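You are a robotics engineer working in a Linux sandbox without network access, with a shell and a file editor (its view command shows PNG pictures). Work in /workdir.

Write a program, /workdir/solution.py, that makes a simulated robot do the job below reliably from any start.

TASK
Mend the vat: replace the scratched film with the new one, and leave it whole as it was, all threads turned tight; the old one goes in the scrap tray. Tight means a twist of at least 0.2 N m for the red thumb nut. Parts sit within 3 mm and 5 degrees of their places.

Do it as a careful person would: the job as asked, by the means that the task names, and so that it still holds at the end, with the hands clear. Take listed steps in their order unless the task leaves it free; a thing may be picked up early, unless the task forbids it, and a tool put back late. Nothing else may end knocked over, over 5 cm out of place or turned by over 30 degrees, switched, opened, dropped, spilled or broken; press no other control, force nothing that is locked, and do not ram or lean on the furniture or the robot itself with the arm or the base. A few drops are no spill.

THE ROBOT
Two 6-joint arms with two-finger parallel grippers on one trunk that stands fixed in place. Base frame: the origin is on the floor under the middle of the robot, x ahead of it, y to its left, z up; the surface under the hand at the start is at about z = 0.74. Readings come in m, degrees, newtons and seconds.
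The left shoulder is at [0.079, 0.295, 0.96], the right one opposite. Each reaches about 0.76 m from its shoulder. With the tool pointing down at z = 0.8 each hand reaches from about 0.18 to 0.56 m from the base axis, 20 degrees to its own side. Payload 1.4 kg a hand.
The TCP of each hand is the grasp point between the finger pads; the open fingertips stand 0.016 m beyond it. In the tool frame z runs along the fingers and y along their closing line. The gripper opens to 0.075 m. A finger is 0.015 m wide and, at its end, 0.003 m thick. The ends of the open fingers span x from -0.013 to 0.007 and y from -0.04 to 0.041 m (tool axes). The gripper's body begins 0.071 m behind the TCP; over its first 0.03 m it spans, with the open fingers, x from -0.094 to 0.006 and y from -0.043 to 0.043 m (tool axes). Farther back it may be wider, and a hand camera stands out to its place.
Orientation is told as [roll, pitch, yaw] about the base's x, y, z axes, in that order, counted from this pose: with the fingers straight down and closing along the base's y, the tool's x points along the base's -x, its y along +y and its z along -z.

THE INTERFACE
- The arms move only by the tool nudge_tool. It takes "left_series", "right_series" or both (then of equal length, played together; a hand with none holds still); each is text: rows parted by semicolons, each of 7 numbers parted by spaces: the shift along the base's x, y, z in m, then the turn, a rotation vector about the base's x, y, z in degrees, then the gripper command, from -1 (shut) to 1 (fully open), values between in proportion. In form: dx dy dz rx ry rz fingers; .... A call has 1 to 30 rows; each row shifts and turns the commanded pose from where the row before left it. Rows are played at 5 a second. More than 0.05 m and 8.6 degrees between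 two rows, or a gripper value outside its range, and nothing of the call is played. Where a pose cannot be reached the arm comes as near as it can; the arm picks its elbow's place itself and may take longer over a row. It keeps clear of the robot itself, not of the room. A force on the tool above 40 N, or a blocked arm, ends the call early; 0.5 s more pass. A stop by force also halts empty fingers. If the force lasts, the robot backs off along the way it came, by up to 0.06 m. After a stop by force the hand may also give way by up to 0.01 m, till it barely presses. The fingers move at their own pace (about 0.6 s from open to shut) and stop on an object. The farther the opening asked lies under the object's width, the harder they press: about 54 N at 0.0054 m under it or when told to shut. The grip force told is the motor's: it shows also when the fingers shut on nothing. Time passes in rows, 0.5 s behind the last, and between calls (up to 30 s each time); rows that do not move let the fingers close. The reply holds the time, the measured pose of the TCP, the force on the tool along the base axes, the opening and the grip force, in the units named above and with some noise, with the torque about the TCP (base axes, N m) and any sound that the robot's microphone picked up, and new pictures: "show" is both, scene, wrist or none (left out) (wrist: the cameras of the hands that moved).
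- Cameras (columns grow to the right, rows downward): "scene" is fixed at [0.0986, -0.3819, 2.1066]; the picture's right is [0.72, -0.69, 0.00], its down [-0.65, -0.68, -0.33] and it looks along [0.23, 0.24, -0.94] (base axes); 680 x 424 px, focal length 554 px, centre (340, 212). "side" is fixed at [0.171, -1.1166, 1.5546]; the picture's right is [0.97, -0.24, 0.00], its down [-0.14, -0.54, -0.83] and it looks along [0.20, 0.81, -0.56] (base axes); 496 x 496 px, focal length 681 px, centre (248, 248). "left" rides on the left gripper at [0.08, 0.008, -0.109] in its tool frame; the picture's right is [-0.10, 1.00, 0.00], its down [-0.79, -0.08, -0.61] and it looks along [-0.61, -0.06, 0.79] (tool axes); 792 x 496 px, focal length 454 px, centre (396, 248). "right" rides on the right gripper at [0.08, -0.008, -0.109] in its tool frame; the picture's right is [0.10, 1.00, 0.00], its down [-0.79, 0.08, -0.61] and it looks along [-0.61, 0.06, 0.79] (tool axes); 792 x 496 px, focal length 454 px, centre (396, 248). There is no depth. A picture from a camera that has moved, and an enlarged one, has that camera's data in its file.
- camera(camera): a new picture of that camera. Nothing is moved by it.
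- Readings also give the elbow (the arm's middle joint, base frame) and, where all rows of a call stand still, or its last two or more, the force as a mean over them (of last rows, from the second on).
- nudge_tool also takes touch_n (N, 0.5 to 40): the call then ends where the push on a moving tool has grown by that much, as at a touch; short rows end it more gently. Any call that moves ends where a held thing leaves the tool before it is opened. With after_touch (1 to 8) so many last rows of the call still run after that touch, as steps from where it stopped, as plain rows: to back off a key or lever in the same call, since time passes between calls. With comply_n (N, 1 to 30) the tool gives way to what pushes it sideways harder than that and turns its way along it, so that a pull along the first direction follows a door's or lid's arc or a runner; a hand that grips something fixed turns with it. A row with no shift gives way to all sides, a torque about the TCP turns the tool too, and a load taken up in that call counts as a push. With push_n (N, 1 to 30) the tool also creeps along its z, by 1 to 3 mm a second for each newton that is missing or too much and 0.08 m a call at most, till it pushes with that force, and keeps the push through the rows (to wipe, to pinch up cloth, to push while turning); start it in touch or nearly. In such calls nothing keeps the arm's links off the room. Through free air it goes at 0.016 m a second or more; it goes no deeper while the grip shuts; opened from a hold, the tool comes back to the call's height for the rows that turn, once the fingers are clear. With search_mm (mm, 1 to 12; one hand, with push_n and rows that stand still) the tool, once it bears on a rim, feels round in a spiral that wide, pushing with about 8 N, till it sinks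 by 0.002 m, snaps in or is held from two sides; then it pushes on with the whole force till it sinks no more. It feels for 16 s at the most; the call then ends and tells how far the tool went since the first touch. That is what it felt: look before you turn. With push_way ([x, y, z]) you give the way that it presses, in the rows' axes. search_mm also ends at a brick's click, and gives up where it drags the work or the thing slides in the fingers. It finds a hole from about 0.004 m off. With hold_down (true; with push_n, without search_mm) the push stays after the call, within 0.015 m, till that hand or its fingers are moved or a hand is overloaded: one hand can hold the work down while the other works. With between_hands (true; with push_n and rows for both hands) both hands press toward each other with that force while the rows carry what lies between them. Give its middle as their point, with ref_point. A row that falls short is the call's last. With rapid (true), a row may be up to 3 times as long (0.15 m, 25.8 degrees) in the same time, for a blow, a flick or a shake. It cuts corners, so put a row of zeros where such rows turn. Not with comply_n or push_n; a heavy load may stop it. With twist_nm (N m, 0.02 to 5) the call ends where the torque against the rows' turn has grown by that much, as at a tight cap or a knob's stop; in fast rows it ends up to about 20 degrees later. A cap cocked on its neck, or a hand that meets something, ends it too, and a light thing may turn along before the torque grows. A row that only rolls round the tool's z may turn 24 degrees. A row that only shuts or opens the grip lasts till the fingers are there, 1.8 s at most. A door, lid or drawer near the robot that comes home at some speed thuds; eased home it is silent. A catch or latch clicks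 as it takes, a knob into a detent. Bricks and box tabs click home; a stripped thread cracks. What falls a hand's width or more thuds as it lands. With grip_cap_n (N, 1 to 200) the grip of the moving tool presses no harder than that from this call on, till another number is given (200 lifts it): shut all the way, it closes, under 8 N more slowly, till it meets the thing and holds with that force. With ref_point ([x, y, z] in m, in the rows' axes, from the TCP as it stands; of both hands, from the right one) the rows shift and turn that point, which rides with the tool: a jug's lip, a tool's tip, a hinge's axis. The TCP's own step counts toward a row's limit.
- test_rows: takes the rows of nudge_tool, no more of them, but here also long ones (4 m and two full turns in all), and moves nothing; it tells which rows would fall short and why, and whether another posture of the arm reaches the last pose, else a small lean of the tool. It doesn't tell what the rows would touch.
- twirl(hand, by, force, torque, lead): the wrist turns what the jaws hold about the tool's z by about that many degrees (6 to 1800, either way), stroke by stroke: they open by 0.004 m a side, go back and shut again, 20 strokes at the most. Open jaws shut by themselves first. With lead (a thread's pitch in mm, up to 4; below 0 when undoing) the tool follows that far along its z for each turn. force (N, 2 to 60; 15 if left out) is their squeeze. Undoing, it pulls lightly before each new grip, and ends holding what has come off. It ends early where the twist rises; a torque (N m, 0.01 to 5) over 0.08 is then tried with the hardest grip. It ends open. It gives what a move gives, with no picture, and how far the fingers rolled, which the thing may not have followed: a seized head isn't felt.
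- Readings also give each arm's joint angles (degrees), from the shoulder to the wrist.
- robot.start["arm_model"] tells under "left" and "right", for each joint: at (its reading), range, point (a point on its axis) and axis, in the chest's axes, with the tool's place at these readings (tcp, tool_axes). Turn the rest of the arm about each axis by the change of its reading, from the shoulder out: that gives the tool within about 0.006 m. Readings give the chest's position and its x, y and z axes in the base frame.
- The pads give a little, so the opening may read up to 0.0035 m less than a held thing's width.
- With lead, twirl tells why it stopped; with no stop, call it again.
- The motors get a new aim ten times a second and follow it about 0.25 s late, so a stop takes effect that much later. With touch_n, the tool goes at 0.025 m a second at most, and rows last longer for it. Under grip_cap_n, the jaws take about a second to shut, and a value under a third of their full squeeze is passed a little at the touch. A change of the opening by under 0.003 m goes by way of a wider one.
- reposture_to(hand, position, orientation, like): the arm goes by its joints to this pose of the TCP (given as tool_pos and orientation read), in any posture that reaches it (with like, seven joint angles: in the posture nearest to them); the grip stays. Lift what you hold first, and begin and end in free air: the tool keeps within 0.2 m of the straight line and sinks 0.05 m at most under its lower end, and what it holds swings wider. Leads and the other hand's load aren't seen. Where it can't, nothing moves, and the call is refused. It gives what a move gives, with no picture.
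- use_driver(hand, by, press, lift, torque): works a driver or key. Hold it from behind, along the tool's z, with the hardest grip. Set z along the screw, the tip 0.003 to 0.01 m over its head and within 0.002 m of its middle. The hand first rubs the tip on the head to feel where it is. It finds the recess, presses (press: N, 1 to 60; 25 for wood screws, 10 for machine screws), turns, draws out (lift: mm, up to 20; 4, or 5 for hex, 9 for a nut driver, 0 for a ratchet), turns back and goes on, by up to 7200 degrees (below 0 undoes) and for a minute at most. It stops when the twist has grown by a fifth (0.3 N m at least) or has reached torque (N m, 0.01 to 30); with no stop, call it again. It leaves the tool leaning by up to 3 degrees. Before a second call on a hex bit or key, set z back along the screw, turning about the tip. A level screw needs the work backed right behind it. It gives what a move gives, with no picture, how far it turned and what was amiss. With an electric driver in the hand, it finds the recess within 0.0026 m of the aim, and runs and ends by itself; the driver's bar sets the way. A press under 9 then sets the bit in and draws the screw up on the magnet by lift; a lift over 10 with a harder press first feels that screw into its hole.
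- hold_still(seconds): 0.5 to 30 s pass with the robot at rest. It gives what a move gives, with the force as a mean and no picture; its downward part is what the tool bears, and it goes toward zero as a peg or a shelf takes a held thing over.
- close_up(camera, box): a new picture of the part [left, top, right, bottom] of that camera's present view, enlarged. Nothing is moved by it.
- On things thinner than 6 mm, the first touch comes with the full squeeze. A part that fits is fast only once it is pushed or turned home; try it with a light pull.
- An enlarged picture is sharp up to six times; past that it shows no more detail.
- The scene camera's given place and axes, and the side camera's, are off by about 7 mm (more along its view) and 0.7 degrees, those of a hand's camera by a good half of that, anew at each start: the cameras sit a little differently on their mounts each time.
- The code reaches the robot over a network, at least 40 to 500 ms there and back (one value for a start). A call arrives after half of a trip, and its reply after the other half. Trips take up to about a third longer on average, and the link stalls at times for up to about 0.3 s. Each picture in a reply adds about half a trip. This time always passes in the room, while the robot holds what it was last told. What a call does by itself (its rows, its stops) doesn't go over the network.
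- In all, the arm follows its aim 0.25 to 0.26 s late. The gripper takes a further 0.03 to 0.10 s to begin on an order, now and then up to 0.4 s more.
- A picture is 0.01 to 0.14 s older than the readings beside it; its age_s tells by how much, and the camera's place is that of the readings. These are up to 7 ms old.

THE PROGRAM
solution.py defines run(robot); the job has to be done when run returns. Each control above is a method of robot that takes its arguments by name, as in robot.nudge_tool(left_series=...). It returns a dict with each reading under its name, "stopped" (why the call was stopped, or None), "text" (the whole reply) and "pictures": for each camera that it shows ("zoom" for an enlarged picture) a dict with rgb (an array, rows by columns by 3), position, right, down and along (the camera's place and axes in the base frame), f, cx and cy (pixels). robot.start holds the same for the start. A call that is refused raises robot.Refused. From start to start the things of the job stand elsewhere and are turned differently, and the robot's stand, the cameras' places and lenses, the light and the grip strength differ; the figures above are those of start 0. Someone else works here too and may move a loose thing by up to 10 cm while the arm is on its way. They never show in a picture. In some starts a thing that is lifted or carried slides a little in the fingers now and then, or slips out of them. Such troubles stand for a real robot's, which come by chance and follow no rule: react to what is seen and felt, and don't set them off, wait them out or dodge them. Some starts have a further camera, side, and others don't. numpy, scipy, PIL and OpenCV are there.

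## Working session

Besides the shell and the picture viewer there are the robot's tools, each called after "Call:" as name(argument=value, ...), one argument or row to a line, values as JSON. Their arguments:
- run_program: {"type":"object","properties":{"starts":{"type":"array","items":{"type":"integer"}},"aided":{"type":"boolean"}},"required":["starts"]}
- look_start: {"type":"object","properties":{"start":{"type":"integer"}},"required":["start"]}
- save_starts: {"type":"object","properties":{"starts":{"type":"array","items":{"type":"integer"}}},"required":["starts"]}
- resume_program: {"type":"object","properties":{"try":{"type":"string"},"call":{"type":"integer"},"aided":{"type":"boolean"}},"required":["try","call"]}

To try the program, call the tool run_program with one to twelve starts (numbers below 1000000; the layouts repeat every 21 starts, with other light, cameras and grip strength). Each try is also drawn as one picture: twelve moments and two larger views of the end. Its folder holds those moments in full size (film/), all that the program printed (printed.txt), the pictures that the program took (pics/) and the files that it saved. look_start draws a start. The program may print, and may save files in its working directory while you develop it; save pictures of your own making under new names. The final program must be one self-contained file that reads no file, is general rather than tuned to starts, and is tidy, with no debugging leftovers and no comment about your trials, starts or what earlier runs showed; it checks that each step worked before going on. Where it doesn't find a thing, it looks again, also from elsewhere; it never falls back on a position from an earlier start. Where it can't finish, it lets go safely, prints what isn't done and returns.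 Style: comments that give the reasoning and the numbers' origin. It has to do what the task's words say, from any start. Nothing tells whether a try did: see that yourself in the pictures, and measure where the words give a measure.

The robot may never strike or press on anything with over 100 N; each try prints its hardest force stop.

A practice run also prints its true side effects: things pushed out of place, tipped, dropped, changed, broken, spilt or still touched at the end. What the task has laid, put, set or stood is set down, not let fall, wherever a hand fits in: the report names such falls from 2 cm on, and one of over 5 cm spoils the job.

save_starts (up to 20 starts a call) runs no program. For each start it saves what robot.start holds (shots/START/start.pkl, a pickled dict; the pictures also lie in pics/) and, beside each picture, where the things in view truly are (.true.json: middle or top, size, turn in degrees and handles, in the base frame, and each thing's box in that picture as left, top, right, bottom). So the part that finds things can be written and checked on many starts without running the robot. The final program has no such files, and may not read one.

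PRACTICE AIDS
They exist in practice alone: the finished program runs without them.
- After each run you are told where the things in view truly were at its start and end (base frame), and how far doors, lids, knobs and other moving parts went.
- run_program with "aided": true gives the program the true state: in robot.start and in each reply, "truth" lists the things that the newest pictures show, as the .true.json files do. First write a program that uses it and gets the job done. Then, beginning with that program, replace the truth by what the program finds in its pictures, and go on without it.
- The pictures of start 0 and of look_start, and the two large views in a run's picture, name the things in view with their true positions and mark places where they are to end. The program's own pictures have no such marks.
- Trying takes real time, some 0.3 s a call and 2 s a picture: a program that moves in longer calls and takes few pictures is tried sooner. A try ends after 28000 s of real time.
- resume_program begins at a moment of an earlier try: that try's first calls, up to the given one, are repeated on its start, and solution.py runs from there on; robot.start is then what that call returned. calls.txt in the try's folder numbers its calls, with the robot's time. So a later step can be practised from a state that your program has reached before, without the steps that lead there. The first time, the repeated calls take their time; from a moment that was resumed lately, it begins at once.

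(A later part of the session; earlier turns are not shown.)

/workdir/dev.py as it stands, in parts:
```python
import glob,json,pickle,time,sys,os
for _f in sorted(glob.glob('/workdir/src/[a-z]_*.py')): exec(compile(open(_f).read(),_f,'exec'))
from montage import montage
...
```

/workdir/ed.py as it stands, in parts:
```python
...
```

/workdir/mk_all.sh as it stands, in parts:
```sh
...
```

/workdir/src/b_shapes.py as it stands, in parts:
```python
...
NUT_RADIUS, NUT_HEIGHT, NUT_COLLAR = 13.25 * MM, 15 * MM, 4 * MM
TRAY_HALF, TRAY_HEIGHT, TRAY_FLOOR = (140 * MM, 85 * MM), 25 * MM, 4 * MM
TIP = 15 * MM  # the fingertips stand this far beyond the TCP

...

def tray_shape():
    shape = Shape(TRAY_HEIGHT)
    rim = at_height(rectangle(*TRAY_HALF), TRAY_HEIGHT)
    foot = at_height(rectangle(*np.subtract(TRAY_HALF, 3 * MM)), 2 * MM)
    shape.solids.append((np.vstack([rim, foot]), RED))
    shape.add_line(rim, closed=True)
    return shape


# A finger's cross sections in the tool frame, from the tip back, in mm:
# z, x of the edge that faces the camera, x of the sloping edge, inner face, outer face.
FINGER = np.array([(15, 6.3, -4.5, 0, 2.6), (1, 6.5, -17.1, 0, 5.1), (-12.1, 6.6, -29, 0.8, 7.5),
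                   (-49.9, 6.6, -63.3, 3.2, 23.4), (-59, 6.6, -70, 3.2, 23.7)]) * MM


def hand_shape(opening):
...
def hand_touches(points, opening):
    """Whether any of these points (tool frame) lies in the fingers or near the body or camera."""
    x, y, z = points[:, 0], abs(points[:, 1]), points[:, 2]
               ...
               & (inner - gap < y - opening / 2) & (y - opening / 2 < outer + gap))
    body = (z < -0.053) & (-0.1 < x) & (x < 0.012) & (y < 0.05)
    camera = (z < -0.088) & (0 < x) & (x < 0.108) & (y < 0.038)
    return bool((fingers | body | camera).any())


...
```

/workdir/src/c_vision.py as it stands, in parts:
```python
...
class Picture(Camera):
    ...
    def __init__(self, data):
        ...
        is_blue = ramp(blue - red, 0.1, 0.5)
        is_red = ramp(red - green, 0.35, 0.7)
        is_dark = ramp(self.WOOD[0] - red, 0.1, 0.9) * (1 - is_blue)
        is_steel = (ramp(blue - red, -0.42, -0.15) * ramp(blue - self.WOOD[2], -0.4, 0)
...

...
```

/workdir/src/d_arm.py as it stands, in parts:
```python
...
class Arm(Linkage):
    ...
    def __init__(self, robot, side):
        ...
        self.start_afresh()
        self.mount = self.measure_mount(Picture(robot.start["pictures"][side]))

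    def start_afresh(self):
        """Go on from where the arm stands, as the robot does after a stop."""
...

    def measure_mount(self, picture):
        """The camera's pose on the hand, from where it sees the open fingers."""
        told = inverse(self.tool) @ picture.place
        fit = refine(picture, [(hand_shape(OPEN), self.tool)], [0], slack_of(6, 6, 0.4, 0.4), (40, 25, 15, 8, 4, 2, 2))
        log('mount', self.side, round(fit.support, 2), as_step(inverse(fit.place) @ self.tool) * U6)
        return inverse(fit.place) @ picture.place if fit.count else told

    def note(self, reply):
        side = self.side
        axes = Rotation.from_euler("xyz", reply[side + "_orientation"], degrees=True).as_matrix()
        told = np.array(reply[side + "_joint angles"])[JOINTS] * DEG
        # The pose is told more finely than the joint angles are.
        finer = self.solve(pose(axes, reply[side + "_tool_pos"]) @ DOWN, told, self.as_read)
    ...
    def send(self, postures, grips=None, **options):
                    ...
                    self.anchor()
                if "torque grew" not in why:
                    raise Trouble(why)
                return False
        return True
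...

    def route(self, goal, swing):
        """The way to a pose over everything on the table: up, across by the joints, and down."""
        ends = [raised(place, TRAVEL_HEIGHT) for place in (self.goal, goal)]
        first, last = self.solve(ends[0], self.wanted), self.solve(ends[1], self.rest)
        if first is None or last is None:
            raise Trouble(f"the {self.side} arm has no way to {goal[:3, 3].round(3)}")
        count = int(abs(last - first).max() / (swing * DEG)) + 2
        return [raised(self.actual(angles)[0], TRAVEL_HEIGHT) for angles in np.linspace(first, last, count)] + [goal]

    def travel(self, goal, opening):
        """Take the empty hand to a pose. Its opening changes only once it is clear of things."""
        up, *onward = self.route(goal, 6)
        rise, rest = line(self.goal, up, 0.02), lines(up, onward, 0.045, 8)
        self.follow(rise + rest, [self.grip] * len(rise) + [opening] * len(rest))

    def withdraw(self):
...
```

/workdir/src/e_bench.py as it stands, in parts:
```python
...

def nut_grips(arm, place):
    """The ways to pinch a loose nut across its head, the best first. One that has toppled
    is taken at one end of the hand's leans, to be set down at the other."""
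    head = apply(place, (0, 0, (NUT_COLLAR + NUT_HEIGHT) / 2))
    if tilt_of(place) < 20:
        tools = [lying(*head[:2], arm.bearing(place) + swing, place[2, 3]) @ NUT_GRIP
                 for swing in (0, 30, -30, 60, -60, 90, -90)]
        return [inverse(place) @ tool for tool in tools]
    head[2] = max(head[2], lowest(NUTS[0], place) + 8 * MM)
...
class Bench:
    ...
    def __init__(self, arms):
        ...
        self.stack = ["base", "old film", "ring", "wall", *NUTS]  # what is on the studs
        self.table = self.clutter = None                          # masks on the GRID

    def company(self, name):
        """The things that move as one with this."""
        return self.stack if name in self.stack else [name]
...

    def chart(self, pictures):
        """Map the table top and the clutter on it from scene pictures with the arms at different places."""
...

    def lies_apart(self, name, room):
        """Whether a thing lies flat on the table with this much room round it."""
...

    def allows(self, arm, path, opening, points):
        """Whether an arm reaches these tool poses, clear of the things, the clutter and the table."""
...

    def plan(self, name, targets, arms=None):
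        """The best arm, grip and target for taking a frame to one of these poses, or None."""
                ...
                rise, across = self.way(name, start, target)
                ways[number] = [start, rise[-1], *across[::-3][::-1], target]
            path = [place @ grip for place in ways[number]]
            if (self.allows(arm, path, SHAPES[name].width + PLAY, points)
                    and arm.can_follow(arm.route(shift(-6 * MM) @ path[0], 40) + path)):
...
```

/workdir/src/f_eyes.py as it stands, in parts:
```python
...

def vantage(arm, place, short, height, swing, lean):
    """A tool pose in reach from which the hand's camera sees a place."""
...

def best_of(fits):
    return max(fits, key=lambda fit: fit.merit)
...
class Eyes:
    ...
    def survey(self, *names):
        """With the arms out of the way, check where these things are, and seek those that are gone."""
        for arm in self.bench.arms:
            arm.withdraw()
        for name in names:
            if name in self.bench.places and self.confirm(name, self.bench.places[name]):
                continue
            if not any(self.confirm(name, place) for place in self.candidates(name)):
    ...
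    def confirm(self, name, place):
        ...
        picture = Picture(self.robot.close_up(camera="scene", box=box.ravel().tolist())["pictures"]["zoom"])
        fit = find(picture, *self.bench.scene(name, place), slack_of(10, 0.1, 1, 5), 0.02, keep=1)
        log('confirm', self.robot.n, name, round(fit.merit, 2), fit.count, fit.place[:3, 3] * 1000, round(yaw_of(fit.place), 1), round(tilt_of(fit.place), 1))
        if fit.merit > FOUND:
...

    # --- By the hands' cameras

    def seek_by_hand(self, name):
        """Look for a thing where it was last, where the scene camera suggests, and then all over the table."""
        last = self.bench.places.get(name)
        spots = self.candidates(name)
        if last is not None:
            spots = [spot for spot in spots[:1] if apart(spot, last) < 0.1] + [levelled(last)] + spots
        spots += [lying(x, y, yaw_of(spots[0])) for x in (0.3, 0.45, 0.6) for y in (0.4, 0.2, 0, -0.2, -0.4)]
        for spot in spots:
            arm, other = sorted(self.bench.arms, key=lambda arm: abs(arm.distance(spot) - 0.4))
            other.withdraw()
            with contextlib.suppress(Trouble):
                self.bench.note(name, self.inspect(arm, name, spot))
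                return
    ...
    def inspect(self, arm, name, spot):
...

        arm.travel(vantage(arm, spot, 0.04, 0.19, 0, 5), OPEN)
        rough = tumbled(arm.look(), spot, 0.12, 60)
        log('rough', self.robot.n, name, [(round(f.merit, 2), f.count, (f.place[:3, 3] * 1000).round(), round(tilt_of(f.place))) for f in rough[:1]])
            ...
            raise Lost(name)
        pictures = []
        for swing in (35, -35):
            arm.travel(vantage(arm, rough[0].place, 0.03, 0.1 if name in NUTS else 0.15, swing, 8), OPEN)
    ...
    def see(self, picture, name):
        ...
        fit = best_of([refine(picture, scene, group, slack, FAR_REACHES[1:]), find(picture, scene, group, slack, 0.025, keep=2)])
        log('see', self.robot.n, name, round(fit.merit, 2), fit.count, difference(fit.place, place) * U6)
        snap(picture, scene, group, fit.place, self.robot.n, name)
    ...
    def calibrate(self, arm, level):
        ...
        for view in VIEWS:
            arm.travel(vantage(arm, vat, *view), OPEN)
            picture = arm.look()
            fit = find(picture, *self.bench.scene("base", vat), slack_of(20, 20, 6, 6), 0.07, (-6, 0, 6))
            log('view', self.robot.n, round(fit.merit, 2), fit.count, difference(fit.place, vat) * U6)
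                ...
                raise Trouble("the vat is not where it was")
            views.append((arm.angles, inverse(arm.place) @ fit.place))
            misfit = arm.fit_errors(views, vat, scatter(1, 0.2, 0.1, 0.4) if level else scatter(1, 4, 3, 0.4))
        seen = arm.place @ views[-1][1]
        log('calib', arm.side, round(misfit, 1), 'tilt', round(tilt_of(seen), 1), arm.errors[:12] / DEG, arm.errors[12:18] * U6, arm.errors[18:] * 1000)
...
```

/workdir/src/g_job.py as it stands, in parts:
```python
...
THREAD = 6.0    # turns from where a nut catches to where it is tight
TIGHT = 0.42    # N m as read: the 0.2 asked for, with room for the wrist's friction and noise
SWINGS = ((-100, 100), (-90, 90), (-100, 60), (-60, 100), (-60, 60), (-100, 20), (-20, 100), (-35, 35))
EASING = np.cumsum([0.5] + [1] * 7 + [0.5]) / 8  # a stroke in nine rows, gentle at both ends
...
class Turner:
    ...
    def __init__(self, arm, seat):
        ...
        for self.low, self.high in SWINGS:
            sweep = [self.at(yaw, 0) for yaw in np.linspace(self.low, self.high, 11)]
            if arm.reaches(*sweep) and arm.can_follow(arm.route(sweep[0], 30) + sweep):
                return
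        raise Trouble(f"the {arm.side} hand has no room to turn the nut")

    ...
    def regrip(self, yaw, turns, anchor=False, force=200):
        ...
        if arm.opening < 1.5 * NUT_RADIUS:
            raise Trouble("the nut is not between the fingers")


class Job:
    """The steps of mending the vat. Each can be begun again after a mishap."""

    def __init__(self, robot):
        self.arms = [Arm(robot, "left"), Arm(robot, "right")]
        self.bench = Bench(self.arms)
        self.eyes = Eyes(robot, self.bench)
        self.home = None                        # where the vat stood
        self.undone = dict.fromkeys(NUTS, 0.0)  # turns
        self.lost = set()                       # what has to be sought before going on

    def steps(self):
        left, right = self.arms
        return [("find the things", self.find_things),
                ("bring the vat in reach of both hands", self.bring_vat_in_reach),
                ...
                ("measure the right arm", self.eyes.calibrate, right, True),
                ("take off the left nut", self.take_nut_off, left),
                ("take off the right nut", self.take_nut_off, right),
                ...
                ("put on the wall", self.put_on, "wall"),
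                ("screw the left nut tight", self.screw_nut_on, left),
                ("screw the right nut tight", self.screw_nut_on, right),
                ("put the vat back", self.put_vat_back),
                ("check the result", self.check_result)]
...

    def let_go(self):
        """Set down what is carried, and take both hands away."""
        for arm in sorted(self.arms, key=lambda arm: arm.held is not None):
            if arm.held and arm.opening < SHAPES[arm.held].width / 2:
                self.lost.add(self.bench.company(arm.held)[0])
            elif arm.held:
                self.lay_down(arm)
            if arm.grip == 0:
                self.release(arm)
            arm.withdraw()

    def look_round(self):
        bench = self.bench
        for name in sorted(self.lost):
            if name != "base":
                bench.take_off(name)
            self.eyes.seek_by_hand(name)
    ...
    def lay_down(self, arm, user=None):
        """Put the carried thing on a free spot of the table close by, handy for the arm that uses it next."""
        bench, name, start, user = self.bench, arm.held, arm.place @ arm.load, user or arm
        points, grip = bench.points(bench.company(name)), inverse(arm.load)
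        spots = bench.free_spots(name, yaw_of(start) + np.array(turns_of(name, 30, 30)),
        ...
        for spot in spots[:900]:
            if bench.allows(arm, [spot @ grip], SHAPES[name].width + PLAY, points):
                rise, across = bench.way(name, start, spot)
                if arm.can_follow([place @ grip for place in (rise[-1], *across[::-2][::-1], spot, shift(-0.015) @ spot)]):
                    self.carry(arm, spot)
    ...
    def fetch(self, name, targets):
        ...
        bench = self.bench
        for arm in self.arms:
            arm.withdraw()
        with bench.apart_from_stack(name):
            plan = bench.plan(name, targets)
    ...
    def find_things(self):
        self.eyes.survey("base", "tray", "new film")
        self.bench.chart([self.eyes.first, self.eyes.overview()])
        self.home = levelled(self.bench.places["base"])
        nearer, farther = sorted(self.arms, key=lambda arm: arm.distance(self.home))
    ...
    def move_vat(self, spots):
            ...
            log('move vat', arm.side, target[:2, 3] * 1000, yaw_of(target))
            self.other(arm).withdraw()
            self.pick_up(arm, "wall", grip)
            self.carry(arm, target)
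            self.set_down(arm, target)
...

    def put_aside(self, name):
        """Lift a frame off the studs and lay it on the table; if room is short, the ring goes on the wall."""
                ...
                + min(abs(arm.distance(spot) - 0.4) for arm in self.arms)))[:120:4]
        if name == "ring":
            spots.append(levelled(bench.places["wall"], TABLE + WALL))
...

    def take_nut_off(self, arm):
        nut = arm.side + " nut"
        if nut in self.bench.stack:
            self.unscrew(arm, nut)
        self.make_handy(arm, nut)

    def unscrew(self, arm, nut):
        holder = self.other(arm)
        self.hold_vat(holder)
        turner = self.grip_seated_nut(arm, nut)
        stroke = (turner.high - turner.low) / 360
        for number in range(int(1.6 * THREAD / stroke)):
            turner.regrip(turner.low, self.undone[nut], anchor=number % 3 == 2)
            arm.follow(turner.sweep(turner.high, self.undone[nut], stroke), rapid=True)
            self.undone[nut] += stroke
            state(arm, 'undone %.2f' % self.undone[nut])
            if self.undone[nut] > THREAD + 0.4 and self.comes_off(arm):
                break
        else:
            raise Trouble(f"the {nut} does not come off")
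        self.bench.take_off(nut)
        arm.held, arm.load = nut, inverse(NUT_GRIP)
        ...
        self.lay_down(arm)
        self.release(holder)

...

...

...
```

```bash
cd /workdir && cp -r src tmp/src_020 && cat > tmp/e1.py <<'E'
import sys; sys.path.insert(0,'/workdir')
from ed import *
# --- shapes
sub('b_','''    body = (z < -0.053) & (-0.1 < x) & (x < 0.012) & (y < 0.05)
    camera = (z < -0.088) & (0 < x) & (x < 0.108) & (y < 0.038)
    return bool((fingers | body | camera).any())''','''    body = (-0.13 < z) & (z < -0.053) & (-0.1 < x) & (x < 0.012) & (y < 0.05)
    camera = (-0.15 < z) & (z < -0.088) & (0 < x) & (x < 0.108) & (y < 0.038)
    wrist = (-0.22 < z) & (z < -0.13) & (-0.11 < x) & (x < 0.02) & (y < 0.065)
    return bool((fingers | body | camera | wrist).any())''')
sub('b_','lies in the fingers or near the body or camera','lies in the fingers or near the rest of the hand')
between('b_','def tray_shape','# A finger','''def tray_shape():
    shape = Shape(TRAY_HEIGHT)
    outlines = []
    for inset, z in ((0.0, TRAY_HEIGHT), (TRAY_INSET, TRAY_LIFT)):
        arcs = circle(TRAY_CORNER, 0, 16)[np.add.outer([0, 4, 8, 12], range(5)) % 16]
        corners = rectangle(*np.subtract(TRAY_HALF, TRAY_CORNER + inset))[:, None] + arcs
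        outlines.append(at_height(corners.reshape(-1, 2), z))
        shape.add_line(outlines[-1], closed=True)
    shape.solids.append((np.vstack(outlines), RED))
    half = np.subtract(TRAY_HALF, 4 * MM)
    shape.boxes.append(((*-half, 0), (*half, TRAY_HEIGHT)))
    return shape


''')
sub('b_','TIP = 15','TRAY_CORNER, TRAY_INSET, TRAY_LIFT = 10 * MM, 2 * MM, 2 * MM\nTIP = 15')
# --- vision
sub('c_','''        is_red = ramp(red - green, 0.35, 0.7)
''','''        is_red = ramp(red - green - 0.6 * abs(green - blue), 0.12, 0.42)  # by hue, which glare leaves as it is
''')
# --- arm
between('d_','        self.mount = self.measure_mount','    def start_afresh','''        picture = Picture(robot.start["pictures"][side])
        self.mount, self.mount_merit = inverse(self.tool) @ picture.place, 0.0
        self.told_mount = self.mount
        self.measure_mount(picture)

''')
between('d_','    def measure_mount','    def note','''    def measure_mount(self, picture):
        """Find the camera's pose on the hand from where it sees the open fingers. They hardly
        show against something dark, so the clearest of all pictures counts."""
        picture.place = self.told_mount
        fit = refine(picture, [(hand_shape(self.opening), shift())], [0], slack_of(6, 6, 0.4, 0.4),
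                     (40, 25, 15, 8, 4, 2, 2))
        if fit.merit > self.mount_merit:
            self.mount, self.mount_merit = inverse(fit.place) @ self.told_mount, fit.merit
            log('mount', self.side, round(fit.merit, 2), as_step(inverse(fit.place)) * U6)
        picture.place = self.place @ self.mount

''')
between('d_','    def route','    def travel','''    def route(self, goal, swing):
        """The way to a pose: up, across by the joints, and down. The arm swings round where it is
        drawn in furthest, since something tall may stand further out."""
        ends = [raised(place, TRAVEL_HEIGHT) for place in (self.goal, goal)]
        first, last = self.solve(ends[0], self.wanted), self.solve(ends[1], self.rest)
        if first is None or last is None:
            raise Trouble(f"the {self.side} arm has no way to {goal[:3, 3].round(3)}")
        inner, outer = (first, last) if self.distance(ends[0] @ WRIST) < self.distance(goal @ WRIST) else (last, first)
        corner = np.r_[outer[0], inner[1:]]
        postures = [first]
        for start, end in ((first, corner), (corner, last)):
            postures += list(np.linspace(start, end, int(abs(end - start).max() / (swing * DEG)) + 2)[1:])
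        return [raised(self.actual(angles)[0], TRAVEL_HEIGHT) for angles in postures] + [goal]

''')
# --- bench
sub('e_','''        self.table = self.clutter = None                          # masks on the GRID
''','''        self.table = self.clutter = None                          # masks on the GRID
        self.obstacles = None                                     # points all through the clutter
        self.reserved = None                                      # a pose kept free for the wall
''')
between('e_','    def chart','    def lies_apart','''    def cover(self, mask, shape, places, value):
        outline = np.vstack([cells(apply(place, shape.edges[:, :3])) for place in places])
        cv2.fillConvexPoly(mask, cv2.convexHull(np.round(outline).astype(np.int32)), value)

    def chart(self, pictures):
        """Map the table top and the clutter on it from scene pictures with the arms at different places."""
        wood, known, marked, pale = (np.zeros(GRID.shape[:2], np.uint8) for _ in range(4))
        for picture in pictures:
            pixels = picture.pixels(GRID)
            looks = sample(picture.looks, pixels)
            wood |= (sample(picture.wood.astype(np.uint8), pixels) > 0) & picture.covers(pixels)
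            known |= sample(picture.draw([thing[1:] for thing in self.things()]), pixels) > 0
            marked |= looks[..., :3].max(2) > 0.6
            pale |= looks[..., 3] > 0.15
        for _, shape, place in self.things():
            self.cover(known, shape, [place], 1)
        _, patches, sizes, _ = cv2.connectedComponentsWithStats(
            cv2.morphologyEx(wood | known, cv2.MORPH_OPEN, np.ones((11, 11))))
        largest = cv2.findNonZero((patches == 1 + sizes[1:, cv2.CC_STAT_AREA].argmax()).astype(np.uint8))
        self.table = cv2.fillConvexPoly(np.zeros_like(wood), cv2.convexHull(largest), 1)
        strange = cv2.erode(self.table & ~known, np.ones((7, 7))) & ~wood & (GRID[..., 0] > ROBOT_EDGE[0])
        self.table[(abs(GRID[..., :2]) < ROBOT_EDGE).all(2)] = 0
        count, patches = cv2.connectedComponents(cv2.morphologyEx(strange, cv2.MORPH_OPEN, np.ones((4, 4))))
        heights = np.zeros(patches.shape)
        for patch in (patches == number for number in range(1, count)):
            # With nothing dark or coloured in it, it is glare. Large and pale, it is the leaflet on its stand.
            if marked[patch].mean() > 0.02:
                heights[patch] = 0.27 if pale[patch].sum() * CELL ** 2 > 0.017 else 0.08
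                log('patch', round(patch.sum() * CELL ** 2, 3), round(pale[patch].sum() * CELL ** 2, 3))
        self.clutter = (heights > 0).astype(np.uint8)
        feet, tops = GRID[::3, ::3][heights[::3, ::3] > 0], heights[::3, ::3][heights[::3, ::3] > 0]
        self.obstacles = np.vstack([feet + np.outer(tops, (0, 0, share)) for share in np.linspace(0.2, 1, 5)])

    def room(self, name, places):
        """How far a thing at each of these poses would be from all others and from the table's edge."""
        free = self.table & ~self.clutter
        for other, shape, place in self.things(self.company(name)):
            self.cover(free, shape, [place, drawn_out(other, place)] if other == "new film" else [place], 0)
        if name in NUTS and self.reserved is not None:
            self.cover(free, SHAPES["wall"], [self.reserved], 0)
        distance = cv2.distanceTransform(free, cv2.DIST_L2, 5) * CELL
        own = footprint(name)
        return np.array([sample(distance, cells(apply(place, own))).min() for place in places])

''')
between('e_','    def allows','    def plan','''    def crosses_clutter(self, name, places):
        return any(sample(self.clutter, cells(apply(place, footprint(name)))).any() for place in places)

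    def allows(self, arm, path, opening, points):
        """Whether an arm reaches these tool poses, clear of the things, the clutter and the table."""
        outline = np.array([(x, y, z) for x, z in ((-0.094, -0.06), (0.1, -0.092)) for y in (-0.04, 0.04)])
        points = np.vstack([points, self.obstacles])
        for place in path:
            if apply(place, outline)[:, 2].min() < TABLE + 8 * MM or hand_touches(apply(inverse(place), points), opening):
                return False
        return arm.reaches(raised(path[0], TRAVEL_HEIGHT), *path, raised(path[-1], TRAVEL_HEIGHT))

''')
sub('e_','''                ways[number] = [start, rise[-1], *across[::-3][::-1], target]
            path = [place @ grip for place in ways[number]]
            if (self.allows(''','''                barred = self.crosses_clutter(name, across[1:])
                ways[number] = [] if barred else [start, rise[-1], *across[::-3][::-1], target]
            path = [place @ grip for place in ways[number]]
            if (path and self.allows(''')
sub('e_','''def nut_grips(arm, place):
    """The ways to pinch a loose nut across its head, the best first. One that has toppled
    is taken at one end of the hand's leans, to be set down at the other."""''','''def nut_grips(arm, place, leans):
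    """The ways to pinch a loose nut across its head, the best first. The leans are for an upright nut;
    one that has toppled is taken at one end of the hand's range, to be set down at the other."""''')
sub('e_','''        tools = [lying(*head[:2], arm.bearing(place) + swing, place[2, 3]) @ NUT_GRIP
                 for swing in (0, 30, -30, 60, -60, 90, -90)]
        return [inverse(place) @ tool for tool in tools]''','''        return [inverse(place) @ tool_at((*head[:2], place[2, 3] + NUT_COLLAR), arm.bearing(place) + swing, lean)
                for lean in leans for swing in sorted(range(-105, 106, 15), key=abs)]''')
# --- eyes
between('f_','def vantage','def best_of','')
sub('f_','''    # --- By the hands' cameras

''','''    # --- By the hands' cameras

    def look_at(self, arm, place, short, height, swing, lean):
        """A picture of a place from about this view, as far as reach and clutter allow."""
        for share, nearer in itertools.product((1, 0.5), (0, 0.02, -0.02, 0.04, -0.04, 0.07, -0.07, 0.1, 0.15, 0.2)):
            spot = (lying(*place[:2, 3], arm.bearing(place)) @ shift(-nearer) @ turn(z=share * swing)
                    @ tool_at((-short, 0, height), 0, lean))
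            if (self.bench.allows(arm, [spot], OPEN, np.zeros((0, 3)))
                    and arm.can_follow(arm.route(shift(-8 * MM) @ spot, 25))):
                arm.travel(spot, OPEN)
                return arm.look()
        raise Trouble(f"the {arm.side} hand gets no view of {place[:2, 3].round(2)}")

''')
sub('f_','''        arm.travel(vantage(arm, spot, 0.04, 0.19, 0, 5), OPEN)
        rough = tumbled(arm.look(), spot, 0.12, 60)''','''        rough = tumbled(self.look_at(arm, spot, 0.04, 0.19, 0, 5), spot, 0.12, 60)''')
between('f_','        pictures = []\n        for swing','        pairs =','''        pictures = [self.look_at(arm, rough[0].place, 0.03, 0.1 if name in NUTS else 0.15, swing, 8) for swing in (35, -35)]
''')
sub('f_','''            arm.travel(vantage(arm, vat, *view), OPEN)
            picture = arm.look()
''','''            picture = self.look_at(arm, vat, *view)
            arm.measure_mount(picture)
''')
sub('f_','''            views.append((arm.angles, inverse(arm.place) @ fit.place))
            misfit = arm.fit_errors(views, vat, scatter(1, 0.2, 0.1, 0.4) if level else scatter(1, 4, 3, 0.4))
        seen = arm.place @ views[-1][1]''','''            views.append((arm.angles, inverse(picture.place) @ fit.place))
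            misfit = arm.fit_errors([(angles, arm.mount @ seen) for angles, seen in views], vat,
                                    scatter(1, 0.2, 0.1, 0.4) if level else scatter(1, 4, 3, 0.4))
        seen = arm.place @ arm.mount @ views[-1][1]''')
sub('f_','''        fit = find(picture, *self.bench.scene(name, place), slack_of(10, 0.1, 1, 5), 0.02, keep=1)
''','''        # The camera's distance is told only roughly, so the fit may slide along the view, and is then put back.
        fit = find(picture, *self.bench.scene(name, place), slack_of(15, 3 if name in NUTS else 15, 0.7, 5), 0.02, keep=2)
        middle = fit.place[:3, 3] + (0, 0, SHAPES[name].height)
        fit.place[:3, 3] += picture.on_level(picture.pixels(middle), place[2, 3] + SHAPES[name].height) - middle
        log('   dz', round((middle[2] - place[2, 3] - SHAPES[name].height) * 1000))
''')
sub('f_','''        log('see',''','''        if fit.merit < FOUND:  # perhaps the arm errs by more than usual here
            loose = refine(picture, moved(scene, group, fit.place), group, slack_of(5, 3, 0.7, 2), FAR_REACHES[1:])
            log('   loose', round(fit.merit, 2), round(loose.merit, 2), difference(loose.place, fit.place) * U6)
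            fit = loose if loose.merit > max(FOUND, fit.merit + 0.15) else fit
        log('see',''')
sub('f_','''        for arm in self.bench.arms:
            arm.withdraw()
''','''        withdraw(*self.bench.arms)
''')
s=open('src/d_arm.py').read().rstrip('\n')+'''


def withdraw(first, second):
    """Take both arms aside. The first may have to wait for the second."""
    with contextlib.suppress(Trouble):
        first.withdraw()
    second.withdraw()
    first.withdraw()


'''
open('src/d_arm.py','w').write(s)
E
python3 tmp/e1.py && cat > tmp/reg.py <<'E'
exec(open('/workdir/dev.py').read())
import re
log=lambda *a:None
# scene confirms, old vs new
for s in (36,31,29,34,26):
    d=f'runs/020_start{s}'; st,L=readlog(d); st=_unpack(st); L={x[0]:x for x in L}; out=[]
    class R:
        start=st;n=0
        def close_up(s,**k): return _unpack(L[s.n][3])
    r=R(); b=Bench([]); e=Eyes(r,b)
    txt=open(d+'/out.txt').read().split('STEP 2')[0]; seen=set()
    for n,name,m,xyz,yaw in re.findall(r'confirm (\d+) ([a-z ]+) ([\d.]+) \d+ \[(.*?)\] ([-\d.]+)',txt):
        if (name,float(m)>.3) in seen: continue
        seen.add((name,float(m)>.3)); r.n=int(n); v=np.array(xyz.split(),float)/1000; got=[]; log=lambda *a:got.append(a)
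        e.confirm(name,lying(v[0],v[1],float(yaw))); out.append(f'{name} {m}->{got[1][3]} dz{got[0][1]} d{(got[1][5]-v*1000)[:2].round(0)}')
    print(s,'; '.join(out))
for s,n in ((29,466),(28,468),(27,458),(35,446)):
    pic,sc,g,fit=snapload(glob.glob(f'runs/020_start{s}/snap/{n:04d}*load.jpg')[0]); F=refine(pic,sc,g,slack_of(2,.5,.2,.1),FAR_REACHES[1:]); print(s,round(F.merit,2),as_step(inverse(fit)@F.place)[:3]*1000,end=' | ')
print()
for f in sorted(glob.glob('runs/020_start*/snap/*_tray.jpg')):
    pic,sc,g,fit=snapload(f); F=refine(pic,sc,g,FLAT,FAR_REACHES); print(f[14:16],round(F.merit,2),F.count,difference(F.place,sc[g[0]][1])[:2]*1000,end=' | ')
E
python3 tmp/reg.py | head -20
```

```text
36 base 0.44->0.76 dz9 d[-0. -2.]; base 0.16->0.19 dz2 d[-3.  1.]; tray 0.77->0.83 dz5 d[1. 1.]; new film 0.49->0.5 dz7 d[-0. -0.]
31 base 0.54->0.89 dz-17 d[-2.  1.]; tray 0.61->0.77 dz-17 d[ 2. -1.]; new film 0.64->0.9 dz-19 d[0. 0.]
29 base 0.25->0.25 dz0 d[1. 1.]; tray 0.8->0.89 dz-3 d[-0. -0.]; new film 0.51->0.53 dz-6 d[-0.  0.]; base 0.68->0.71 dz-8 d[-1.  1.]
34 base 0.66->0.68 dz4 d[ 0. -0.]; tray 0.82->0.87 dz-1 d[-0.  0.]; new film 0.7->0.81 dz7 d[-0. -0.]
26 base 0.82->0.82 dz2 d[ 0. -0.]; tray 0.77->0.8 dz-4 d[0. 1.]; new film 0.83->0.86 dz4 d[-0. -0.]
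29 0.68 [ 0.18 -0.06 -0.3 ] | 28 0.64 [-0.01 -0.03 -0.  ] | 27 0.62 [-0.1   0.05  0.16] | 35 0.65 [-0.  0.  0.] | 
26 0.56 88 [ 3.67 -3.11] | 27 0.4 106 [  0.61 -10.07] | 28 0.72 110 [ 1.04 -7.25] | 29 0.39 74 [-1.19 -5.03] | 32 0.36 103 [-2.59 -7.62] | 33 0.52 57 [ 0.65 -4.9 ] | 35 0.66 62 [ 1.69 -8.87] | 36 0.6 109 [-0.32 -6.83] | 39 0.61 97 [-3.89 -3.24] | 
```

```bash
cd /workdir && cat > tmp/tr.py <<'E'
exec(open('/workdir/dev.py').read())
import re
ims=[]
for s,n in ((36,25),(29,25)):
    d=f'runs/020_start{s}'; p=Picture(_unpack(_lg(d)[n][3])['pictures']['zoom']); P=pickle.load(open(d+'/ck01.pkl','rb'))['bench']['places']['new film']
    sc=[(SHAPES['new film'],P)]; F=refine(p,sc,[0],slack_of(15,15,.7,5)); ims.append(overlay(p,sc,[0],F.place,K=1))
# tray in hand views
V=[]
for f in sorted(glob.glob('runs/020_start*/snap/*view.jpg')):
    pic,sc,g,fit=snapload(f); sc=moved(sc,[g[0],0]+g[1:],fit)
    F=find(pic,sc,[0],slack_of(10,3,1,3),.02,keep=1)
    if F.count>200 and F.merit>.4: V.append((pic,moved(sc,[0],F.place),F))
    if len(V)>=10: break
print([(round(v[2].merit,2),int(v[2].count)) for v in V][:4])
for v in V[:4]: ims.append(overlay(v[0],v[1],[0],K=2,crop=True))
grid(ims,3,520,400)
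R=[]
for TRAY_CORNER,TRAY_INSET,TRAY_LIFT in itertools.product((.006,.008,.01),(0,.001,.002,.003),(0,.001,.002)):
    t=tray_shape(); R.append((np.mean([refine(p,[(t,sc[0][1])]+sc[1:],[0],slack_of(10,3,1,3),(7,4,2,2)).merit for p,sc,_ in V]).round(3),TRAY_CORNER,TRAY_INSET,TRAY_LIFT))
print(sorted(R)[::-1][:5])
E
python3 tmp/tr.py | head
```

```text
[(np.float64(0.7), 219), (np.float64(0.68), 332), (np.float64(0.63), 215), (np.float64(0.82), 277)]
[(np.float64(0.77), 0.01, 0.001, 0.001), (np.float64(0.77), 0.01, 0, 0.001), (np.float64(0.769), 0.01, 0, 0.002), (np.float64(0.769), 0.01, 0, 0), (np.float64(0.768), 0.01, 0.001, 0)]
```

View /workdir/tmp/m.png

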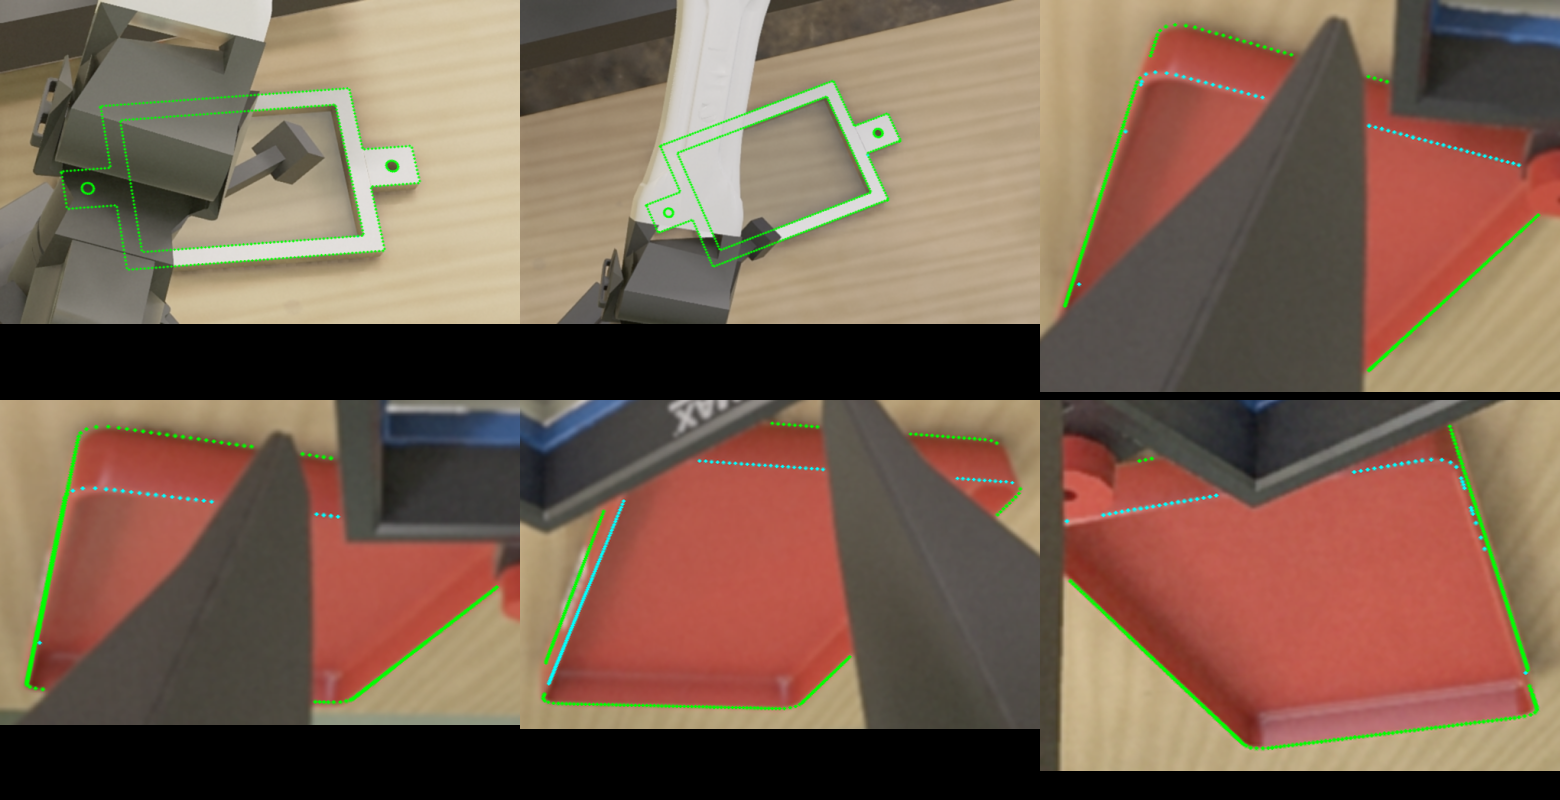

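```bash
cd /workdir && cat > tmp/e2.py <<'E'
import sys; sys.path.insert(0,'/workdir')
from ed import *
between('b_','def tray_shape','# A finger','''def tray_shape():
    shape = Shape(TRAY_HEIGHT)
    arcs = circle(TRAY_CORNER, 0, 16)[np.add.outer([0, 4, 8, 12], range(5)) % 16]
    outline = (rectangle(*np.subtract(TRAY_HALF, TRAY_CORNER))[:, None] + arcs).reshape(-1, 2)
    shape.solids.append((at_height(outline, 0, TRAY_HEIGHT), RED))
    for z in (0, TRAY_HEIGHT):
        shape.add_line(at_height(outline, z), closed=True)
    half = np.subtract(TRAY_HALF, 3 * MM)
    shape.boxes.append(((*-half, 0), (*half, TRAY_HEIGHT)))
    return shape


''')
sub('b_','TRAY_CORNER, TRAY_INSET, TRAY_LIFT = 10 * MM, 2 * MM, 2 * MM\n','')
sub('b_','TRAY_HALF, TRAY_HEIGHT, TRAY_FLOOR = (140 * MM, 85 * MM), 25 * MM, 4 * MM','TRAY_HALF, TRAY_HEIGHT, TRAY_FLOOR, TRAY_CORNER = (140 * MM, 85 * MM), 25 * MM, 4 * MM, 10 * MM')
sub('f_','''        withdraw(*self.bench.arms)
        for name in names:
''','''        for name in names:
            withdraw(*self.bench.arms)
''')
sub('g_','TIGHT = 0.42    # N m as read: the 0.2 asked for, with room for the wrist\'s friction and noise\n','''TIGHT = 0.5     # N m as read: the 0.2 asked for, and room for the rub on the wall and in the wrist
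''')
sub('g_','''                ("take off the left nut"''','''                ("find room for the wall", self.reserve_room),
                ("take off the left nut"''')
between('g_','''                ("screw the left nut tight"''','''                ("put the vat back"''','''                ("start the left nut", self.start_nut, left),
                ("start the right nut", self.start_nut, right),
                # One tight nut alone would lever up the wall's other end.
                ("run the left nut down", self.screw_down, left, False),
                ("screw the right nut tight", self.screw_down, right, True),
                ("screw the left nut tight", self.screw_down, left, True),
''')
between('g_','    def let_go','    def look_round','''    def let_go(self):
        """Set down what is carried, and take both hands away."""
        for arm in sorted(self.arms, key=lambda arm: arm.held is not None):
            if arm.held and arm.opening < SHAPES[arm.held].width / 2:
                self.lost.add(self.bench.company(arm.held)[0])
            elif arm.held:
                self.lay_down(arm)
            if arm.grip == 0:
                self.release(arm)
        withdraw(*self.arms)

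''')
sub('d_','''                if "torque grew" not in why:
                    raise Trouble(why)
                return False''','''                if "torque grew" in why:
                    return False
                if "left the tool" not in why or self.held:
                    raise Trouble(why)''') if False else None
sub('g_','''        bench, name, start, user = self.bench, arm.held, arm.place @ arm.load, user or arm
''','''        self.other(arm).withdraw()
        bench, name, start, user = self.bench, arm.held, arm.place @ arm.load, user or arm
''')
sub('g_','''            if bench.allows(arm, [spot @ grip], SHAPES[name].width + PLAY, points):
                rise, across = bench.way(name, start, spot)
                if arm.can_follow([place @ grip for place in (rise[-1], *across[::-2][::-1], spot, shift(-0.015) @ spot)]):''','''            # It may land a little aside, and the hand has to get at it again.
            around = [shift(x, y) @ spot @ grip for x, y in circle(0.012, 0, 6)]
            if bench.allows(arm, around, SHAPES[name].width + PLAY, points):
                rise, across = bench.way(name, start, spot)
                path = [place @ grip for place in (rise[-1], *across[::-2][::-1])]
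                if not bench.crosses_clutter(name, across[1:]) and arm.can_follow(path + around):''')
sub('g_','''        bench = self.bench
        for arm in self.arms:
            arm.withdraw()
''','''        bench = self.bench
        withdraw(*self.arms)
''')
sub('g_','''            for arm in self.arms:
                arm.withdraw()
''','''            withdraw(*self.arms)
''')
sub('g_','''        for arm in self.arms:
            arm.withdraw()
''','''        withdraw(*self.arms)
''')
sub('g_','''        self.eyes.survey("base", "tray", "new film")
        self.bench.chart([self.eyes.first, self.eyes.overview()])
''','''        withdraw(*self.arms)
        pictures = [self.eyes.first, self.eyes.overview()]
        self.bench.chart(pictures)
        self.eyes.survey("base", "tray", "new film")
        self.bench.chart(pictures)  # these three no longer count as clutter
''')
between('g_','    def put_aside','        if name == "ring"','''    def spots_aside(self, name):
        """Poses on the table where a frame could wait, the best first. Far down the list they are thinned out."""
        bench, start = self.bench, self.bench.places[name]
        with bench.apart_from_stack(name):
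            spots = bench.free_spots(name, yaw_of(start) + np.array(turns_of(name, 75, 15)), lambda spot: (
                apart(spot, start) + abs(wrapped(yaw_of(spot) - yaw_of(start))) / 600
                + min(abs(arm.distance(spot) - 0.4) for arm in self.arms)))
        return spots[:120:4] + spots[120:1200:30]

    def reserve_room(self):
        """Choose the wall's spot now, so that no nut is laid there."""
        with self.bench.apart_from_stack("wall"):
            plan = self.bench.plan("wall", self.spots_aside("wall"))
        self.bench.reserved = plan and plan[2]

    def put_aside(self, name):
        """Lift a frame off the studs and lay it on the table; if room is short, the ring goes on the wall."""
        bench = self.bench
        if bench.lies_apart(name, 0):
            return
        spots, bench.reserved = self.spots_aside(name), None
''')
between('g_','    def take_nut_off','def run(robot)','''    def take_nut_off(self, arm):
        nut = arm.side + " nut"
        if nut in self.bench.stack:
            self.unscrew(arm, nut)
        self.make_handy(arm, nut)

    def unscrew(self, arm, nut):
        holder = self.other(arm)
        self.hold_vat(holder)
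        turner = self.grip_seated_nut(arm, nut)
        for number in range(int(1.6 * THREAD / turner.stroke)):
            turner.regrip(turner.low, self.undone[nut], anchor=number % 3 == 2)
            arm.follow(turner.sweep(turner.high, self.undone[nut], turner.stroke), rapid=True)
            self.undone[nut] += turner.stroke
            state(arm, 'undone %.2f' % self.undone[nut])
            if self.undone[nut] > THREAD + 0.4 and self.comes_off(arm):
                break
        else:
            raise Trouble(f"the {nut} does not come off")
        self.bench.take_off(nut)
        arm.held, arm.load = nut, inverse(NUT_GRIP)
        self.move_load(arm, *(shift(z=0.02) @ turner.nut_at(yaw, 0) for yaw in (turner.high, 0)))
        self.release(holder)
        self.eyes.see_load(arm)
        self.lay_down(arm)

    def nut_grip(self, arm, nut, leans):
        """A grip on a loose nut that is clear of its neighbours, or None."""
        place, points = self.bench.places[nut], self.bench.points([nut])
        self.other(arm).withdraw()
        return next((grip for grip in nut_grips(arm, place, leans)
                     if self.bench.allows(arm, [place @ grip], 2 * NUT_RADIUS + PLAY, points)
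                     and arm.can_follow(arm.route(shift(-6 * MM) @ place @ grip, 30))), None)

    def make_handy(self, user, nut):
        """See to it that a loose nut stands upright where its arm can take it for turning. Gives that grip."""
        for _ in range(4):
            grip = self.nut_grip(user, nut, [NUT_LEAN]) if self.bench.lies_apart(nut, 0) else None
            if grip is not None:
                return grip
            for arm in (user, self.other(user)):
                grip = self.nut_grip(arm, nut, [NUT_LEAN, 25, 37, 0])
                if grip is not None:
                    self.pick_up(arm, nut, grip)
                    self.lay_down(arm, user)
                    break
            else:
                break
        raise Trouble(f"neither hand gets at the {nut}")

    def start_nut(self, arm):
        """Set a nut on its stud and turn it till the thread has caught."""
        bench, nut = self.bench, arm.side + " nut"
        if nut in bench.stack:
            return
        grip = self.make_handy(arm, nut)
        turner = Turner(arm, bench.seat(nut))
        self.pick_up(arm, nut, grip)
        resting = (STUD_TOP - SEATS[nut][2, 3]) / PITCH  # on the stud's end, in turns
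        # A nut is the same all round, so its yaw may as well be the hand's.
        arm.load = arm.load @ turn(z=-yaw_of(NUT_GRIP @ arm.load))
        self.carry(arm, turner.nut_at(0, 0))
        for peck in PECKS:
            self.move_load(arm, *(shift(z=0.01) @ turner.nut_at(yaw, resting) for yaw in (0, turner.high)))
            self.eyes.see(self.eyes.see_load(arm), "base")
            turner.centre(peck @ bench.seat(nut))
            self.touch_down(arm, turner.nut_at(turner.high, resting), 7 * MM)
            log('   nut at', ((arm.place @ arm.load)[:3, 3] - turner.seat[:3, 3]) * 1000)
            self.move_load(arm, *(turner.nut_at(yaw, THREAD - 4) for yaw in np.linspace(turner.high, turner.low, 30)))
            if not self.comes_off(arm):
                bench.put_on(nut)
                self.undone[nut] = THREAD - turner.stroke
                self.release(arm)
                return
            self.move_load(arm, shift(z=0.01) @ turner.nut_at(turner.low, resting))
        raise Trouble(f"the {nut} does not catch")

    def screw_down(self, arm, tight):
        """Turn a nut tight, or down to about a turn over the wall. The light grip slips sooner than it strips the thread."""
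        holder, nut = self.other(arm), arm.side + " nut"
        self.start_nut(arm)
        self.hold_vat(holder)
        turner = self.grip_seated_nut(arm, nut)
        for number in range(int(2.5 * THREAD / turner.stroke)):
            if not tight and self.undone[nut] < 1.3:
                break
            turner.regrip(turner.high, self.undone[nut], anchor=number % 3 == 2, force=25)
            ran = arm.follow(turner.sweep(turner.low, self.undone[nut], -turner.stroke), rapid=True, twist_nm=0.22)
            self.undone[nut] -= turner.stroke * ran
            state(arm, 'undone %.2f' % self.undone[nut])
            if (not ran or self.undone[nut] < -0.5) and turner.tighten():
                self.undone[nut] = 0.0
                break
        else:
            raise Trouble(f"the {nut} does not go down")
        self.release(arm)
        picture = arm.look()
        self.eyes.see(picture, "base")
        place = self.eyes.see_part(picture, nut, self.bench.seat(nut), slack_of(0.5, 3, 0.1, 0.1))
        if place[2, 3] > self.bench.seat(nut)[2, 3] + (2 if tight else 4) * MM:
            self.undone[nut] = (place[2, 3] - self.bench.seat(nut)[2, 3]) / PITCH
            raise Trouble(f"the {nut} is short of the wall")
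        self.release(holder)


''')
sub('g_','''            if arm.reaches(*sweep) and arm.can_follow(arm.route(sweep[0], 30) + sweep):
                return''','''            if arm.reaches(*sweep) and arm.can_follow(arm.route(sweep[0], 30) + sweep):
                self.stroke = (self.high - self.low) / 360  # in turns
                return''')
sub('g_','''            raise Trouble("the nut is not between the fingers")
''','''            raise Trouble("the nut is not between the fingers")

    def tighten(self):
        """Turn on in small steps with the full grip. Tells whether the twist came up to tight."""
        arm, twists = self.arm, []
        yaw = (self.low + self.high) / 2 + 30
        self.regrip(yaw, 0)
        for _ in range(15):
            yaw -= 2 if arm.twist > TIGHT / 2 else 4  # against a stop, each degree adds 0.13 N m
            arm.follow([self.at(yaw, 0)])
            state(arm, 'tighten')
            twists.append(arm.twist)
            # Weak fingers slip round the nut a little under that twist.
            if arm.twist > TIGHT or sum(twist > 0.75 * TIGHT for twist in twists) > 4:
                return True
        return False
''')
E
python3 tmp/e2.py && sed -i "s/'held','load','mount')/'held','load','mount','mount_merit')/" src/devlog.py && ./mk_all.sh 13 10 | grep -v NEAR; grep -h patch tmp/mock13/out.txt | head; head -12 runs/020_start29/out.txt | cut -c1-100
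```

```text
      1 The vat is mended.
      1 10 t 1093 cpu 63 tests 41 ['base', 'new film', 'ring', 'wall'] {'left nut': np.float64(0.0), 'right nut': np.float64(6.636615422511088e-06)} home [-8. 10. -0.] tray 4
      1 MOCK DRAG wall [ 4.34 -3.74 -0
      1 The vat is mended.
      1 13 t 1089 cpu 64 tests 38 ['base', 'new film', 'ring', 'wall'] {'left nut': np.float64(0.0), 'right nut': np.float64(6.466811520442977e-05)} home [-8. -2.  0.] tray 4
     43 MOCK BLOCKED other arm
patch 0.052 0.0
patch 0.004 0.0
patch 0.001 0.0
patch 0.087 0.076
patch 0.0 0.0
patch 0.005 0.0
patch 0.001 0.0
patch 0.001 0.001
patch 0.087 0.076
mount left 0.87 [ 3.95 -2.77 -1.92 0.47 0.11 0.26]
mount right 0.85 [ 2.09 -3.84 -2.16 -0.01 -0.41 -0.13]
== STEP 0 find the things call 0 t 0 real 0
confirm 6 base 0.25 1043 [492.05 92.64 740.11] -78.5 2.4
confirm 7 base 0.11 896 [459.82 108.71 739.99] -164.3 0.1
confirm 8 base 0.1 975 [511.01 116.47 740.05] -170.5 0.8
rough 13 base [(np.float64(0.82), np.int64(936), array([485., 116., 735.]), 4)]
inspect 21 base 0.8 832.0 [484.46 115.14 734.85] -77 5
confirm 23 tray 0.8 360 [ 407.07 -216.95 740. ] -99.8 1.0
confirm 25 new film 0.51 516 [292.33 321.59 740. ] -82.5 0.7
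confirm 29 base 0.27 1139 [488.82 96.94 735.19] -78.9 4.9
confirm 31 base 0.68 894 [488.37 90.38 739.99] -74.2 1.2
```

```bash
cd /workdir && python3 - <<'E'
from ed import *
sub('f_',"""        fit = find(picture, *self.bench.scene(name, place), slack_of(15, 3 if name in NUTS else 15, 0.7, 5), 0.02, keep=2)
""","""        slack = slack_of(15, 3 if name in NUTS else 15, 0.7, 5)
        fit = best_of(find(picture, *self.bench.scene(name, place), slack, 0.02, [yaw], keep=1)
                      for yaw in turns_of(name, 4, 4))
""")
sub('g_',"""            sweep = [self.at(yaw, 0) for yaw in np.linspace(self.low, self.high, 11)]
""","""            # Tried a little towards the other hand, to have something to spare.
            sweep = [shift(y=-8 * MM * arm.outward) @ self.at(yaw, 0) for yaw in np.linspace(self.low, self.high, 11)]
""")
E
cat > tmp/ch.py <<'E'
exec(open('/workdir/dev.py').read())
for d in sorted(glob.glob('runs/020_start*')+glob.glob('runs/019_start*')):
    fs=sorted(glob.glob(d+'/pics/*scene.png')); pics=[Picture(load(f)) for f in fs[:2]]
    P=pickle.load(open(d+'/ck01.pkl','rb'))['bench']['places']; out=[]
    for pl in ({},P):
        got=[]; log=lambda *a:got.append(f'{a[1]:.3f}/{a[2]:.3f}'.replace('0.0','').replace('0.','')) if a[1]>.0005 else 0
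        b=Bench([]); b.places=pl; b.chart(pics); out.append(' '.join(got))
    print(d[5:],' || '.join(out))
E
python3 tmp/ch.py | head -30; python3 tmp/reg.py | head -3
```

```text
019_start0 51/00 101/92 30/15 15/15 04/04 06/04 02/02 || 101/92 04/04 06/04 02/02
019_start1 52/00 57/51 26/18 || 57/51
019_start13 52/00 26/16 85/77 || 85/77
019_start17 04/00 11/07 25/23 || 107/97
36 base 0.44->0.76 dz9 d[-0. -2.]; base 0.16->0.19 dz2 d[-3.  1.]; tray 0.77->0.86 dz-1 d[0. 1.]; new film 0.49->0.5 dz7 d[-0. -0.]
31 base 0.54->0.89 dz-17 d[-2.  1.]; tray 0.61->0.69 dz-28 d[ 4. -2.]; new film 0.64->0.9 dz-19 d[0. 0.]
29 base 0.25->0.71 dz-8 d[-4. -2.]; tray 0.8->0.86 dz-9 d[-1. -0.]; new film 0.51->0.53 dz-6 d[-0.  0.]; base 0.68->0.71 dz-8 d[-1.  1.]Traceback (most recent call last):
  File "/workdir/tmp/ch.py", line 4, in <module>
    P=pickle.load(open(d+'/ck01.pkl','rb'))['bench']['places']; out=[]
                  ~~~~^^^^^^^^^^^^^^^^^^^^
FileNotFoundError: [Errno 2] No such file or directory: 'runs/019_start2/ck01.pkl'
```

```bash
cd /workdir && python3 - <<'E'
from ed import *
between('e_','        heights = np.zeros(patches.shape)','        self.clutter = (heights','''        # A patch with nothing dark or coloured in it is only glare. The largest pale one is the leaflet on its stand.
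        real = [patches == number for number in range(1, count) if marked[patches == number].mean() > 0.02]
        paper = max([0.008 / CELL ** 2] + [pale[patch].sum() for patch in real])
        heights = np.zeros(patches.shape)
        for patch in real:
            heights[patch] = 0.27 if pale[patch].sum() == paper else 0.08
            log('patch', round(patch.sum() * CELL ** 2, 3), heights[patch].max())
''')
sub('e_','wood, known, marked, pale = (np.zeros(GRID.shape[:2], np.uint8) for _ in range(4))','wood, known, marked, red, pale = (np.zeros(GRID.shape[:2], np.uint8) for _ in range(5))')
sub('e_','''            pale |=''','''            red |= looks[..., 2] > 0.9
            pale |=''')
sub('e_','cv2.morphologyEx(wood | known, cv2','cv2.morphologyEx(cv2.dilate(red, np.ones((5, 5))) | wood | known, cv2')
E
sed -i "s#glob.glob('runs/019_start\*')#glob.glob('runs/019_start17')#" tmp/ch.py; python3 tmp/ch.py | head -30
```

```text
019_start17 52/80 28/80 107/270 || 107/270
020_start22 52/80 79/270 28/80 || 79/270
020_start26 52/80 28/80 66/270 12/80 || 66/270
020_start27 52/80 102/270 43/80 03/80 06/80 01/80 01/80 01/80 01/80 || 102/270 03/80 06/80 01/80 01/80 01/80 01/80
020_start28 51/80 95/270 29/80 13/80 || 95/270
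020_start29 51/80 91/270 26/80 12/80 03/80 || 91/270 03/80
020_start31 51/80 28/80 14/80 105/270 || 105/270
020_start32 51/80 121/270 27/80 24/80 02/80 03/80 01/80 || 121/270 02/80 03/80 01/80
020_start33 53/80 115/270 28/80 05/80 || 115/270 05/80
020_start34 52/80 27/80 87/270 06/80 || 87/270
020_start35 51/80 94/270 25/80 16/80 || 94/270
020_start36 54/80 46/270 31/80 13/80 || 46/270
020_start39 55/80 84/270 28/80 || 84/270
```

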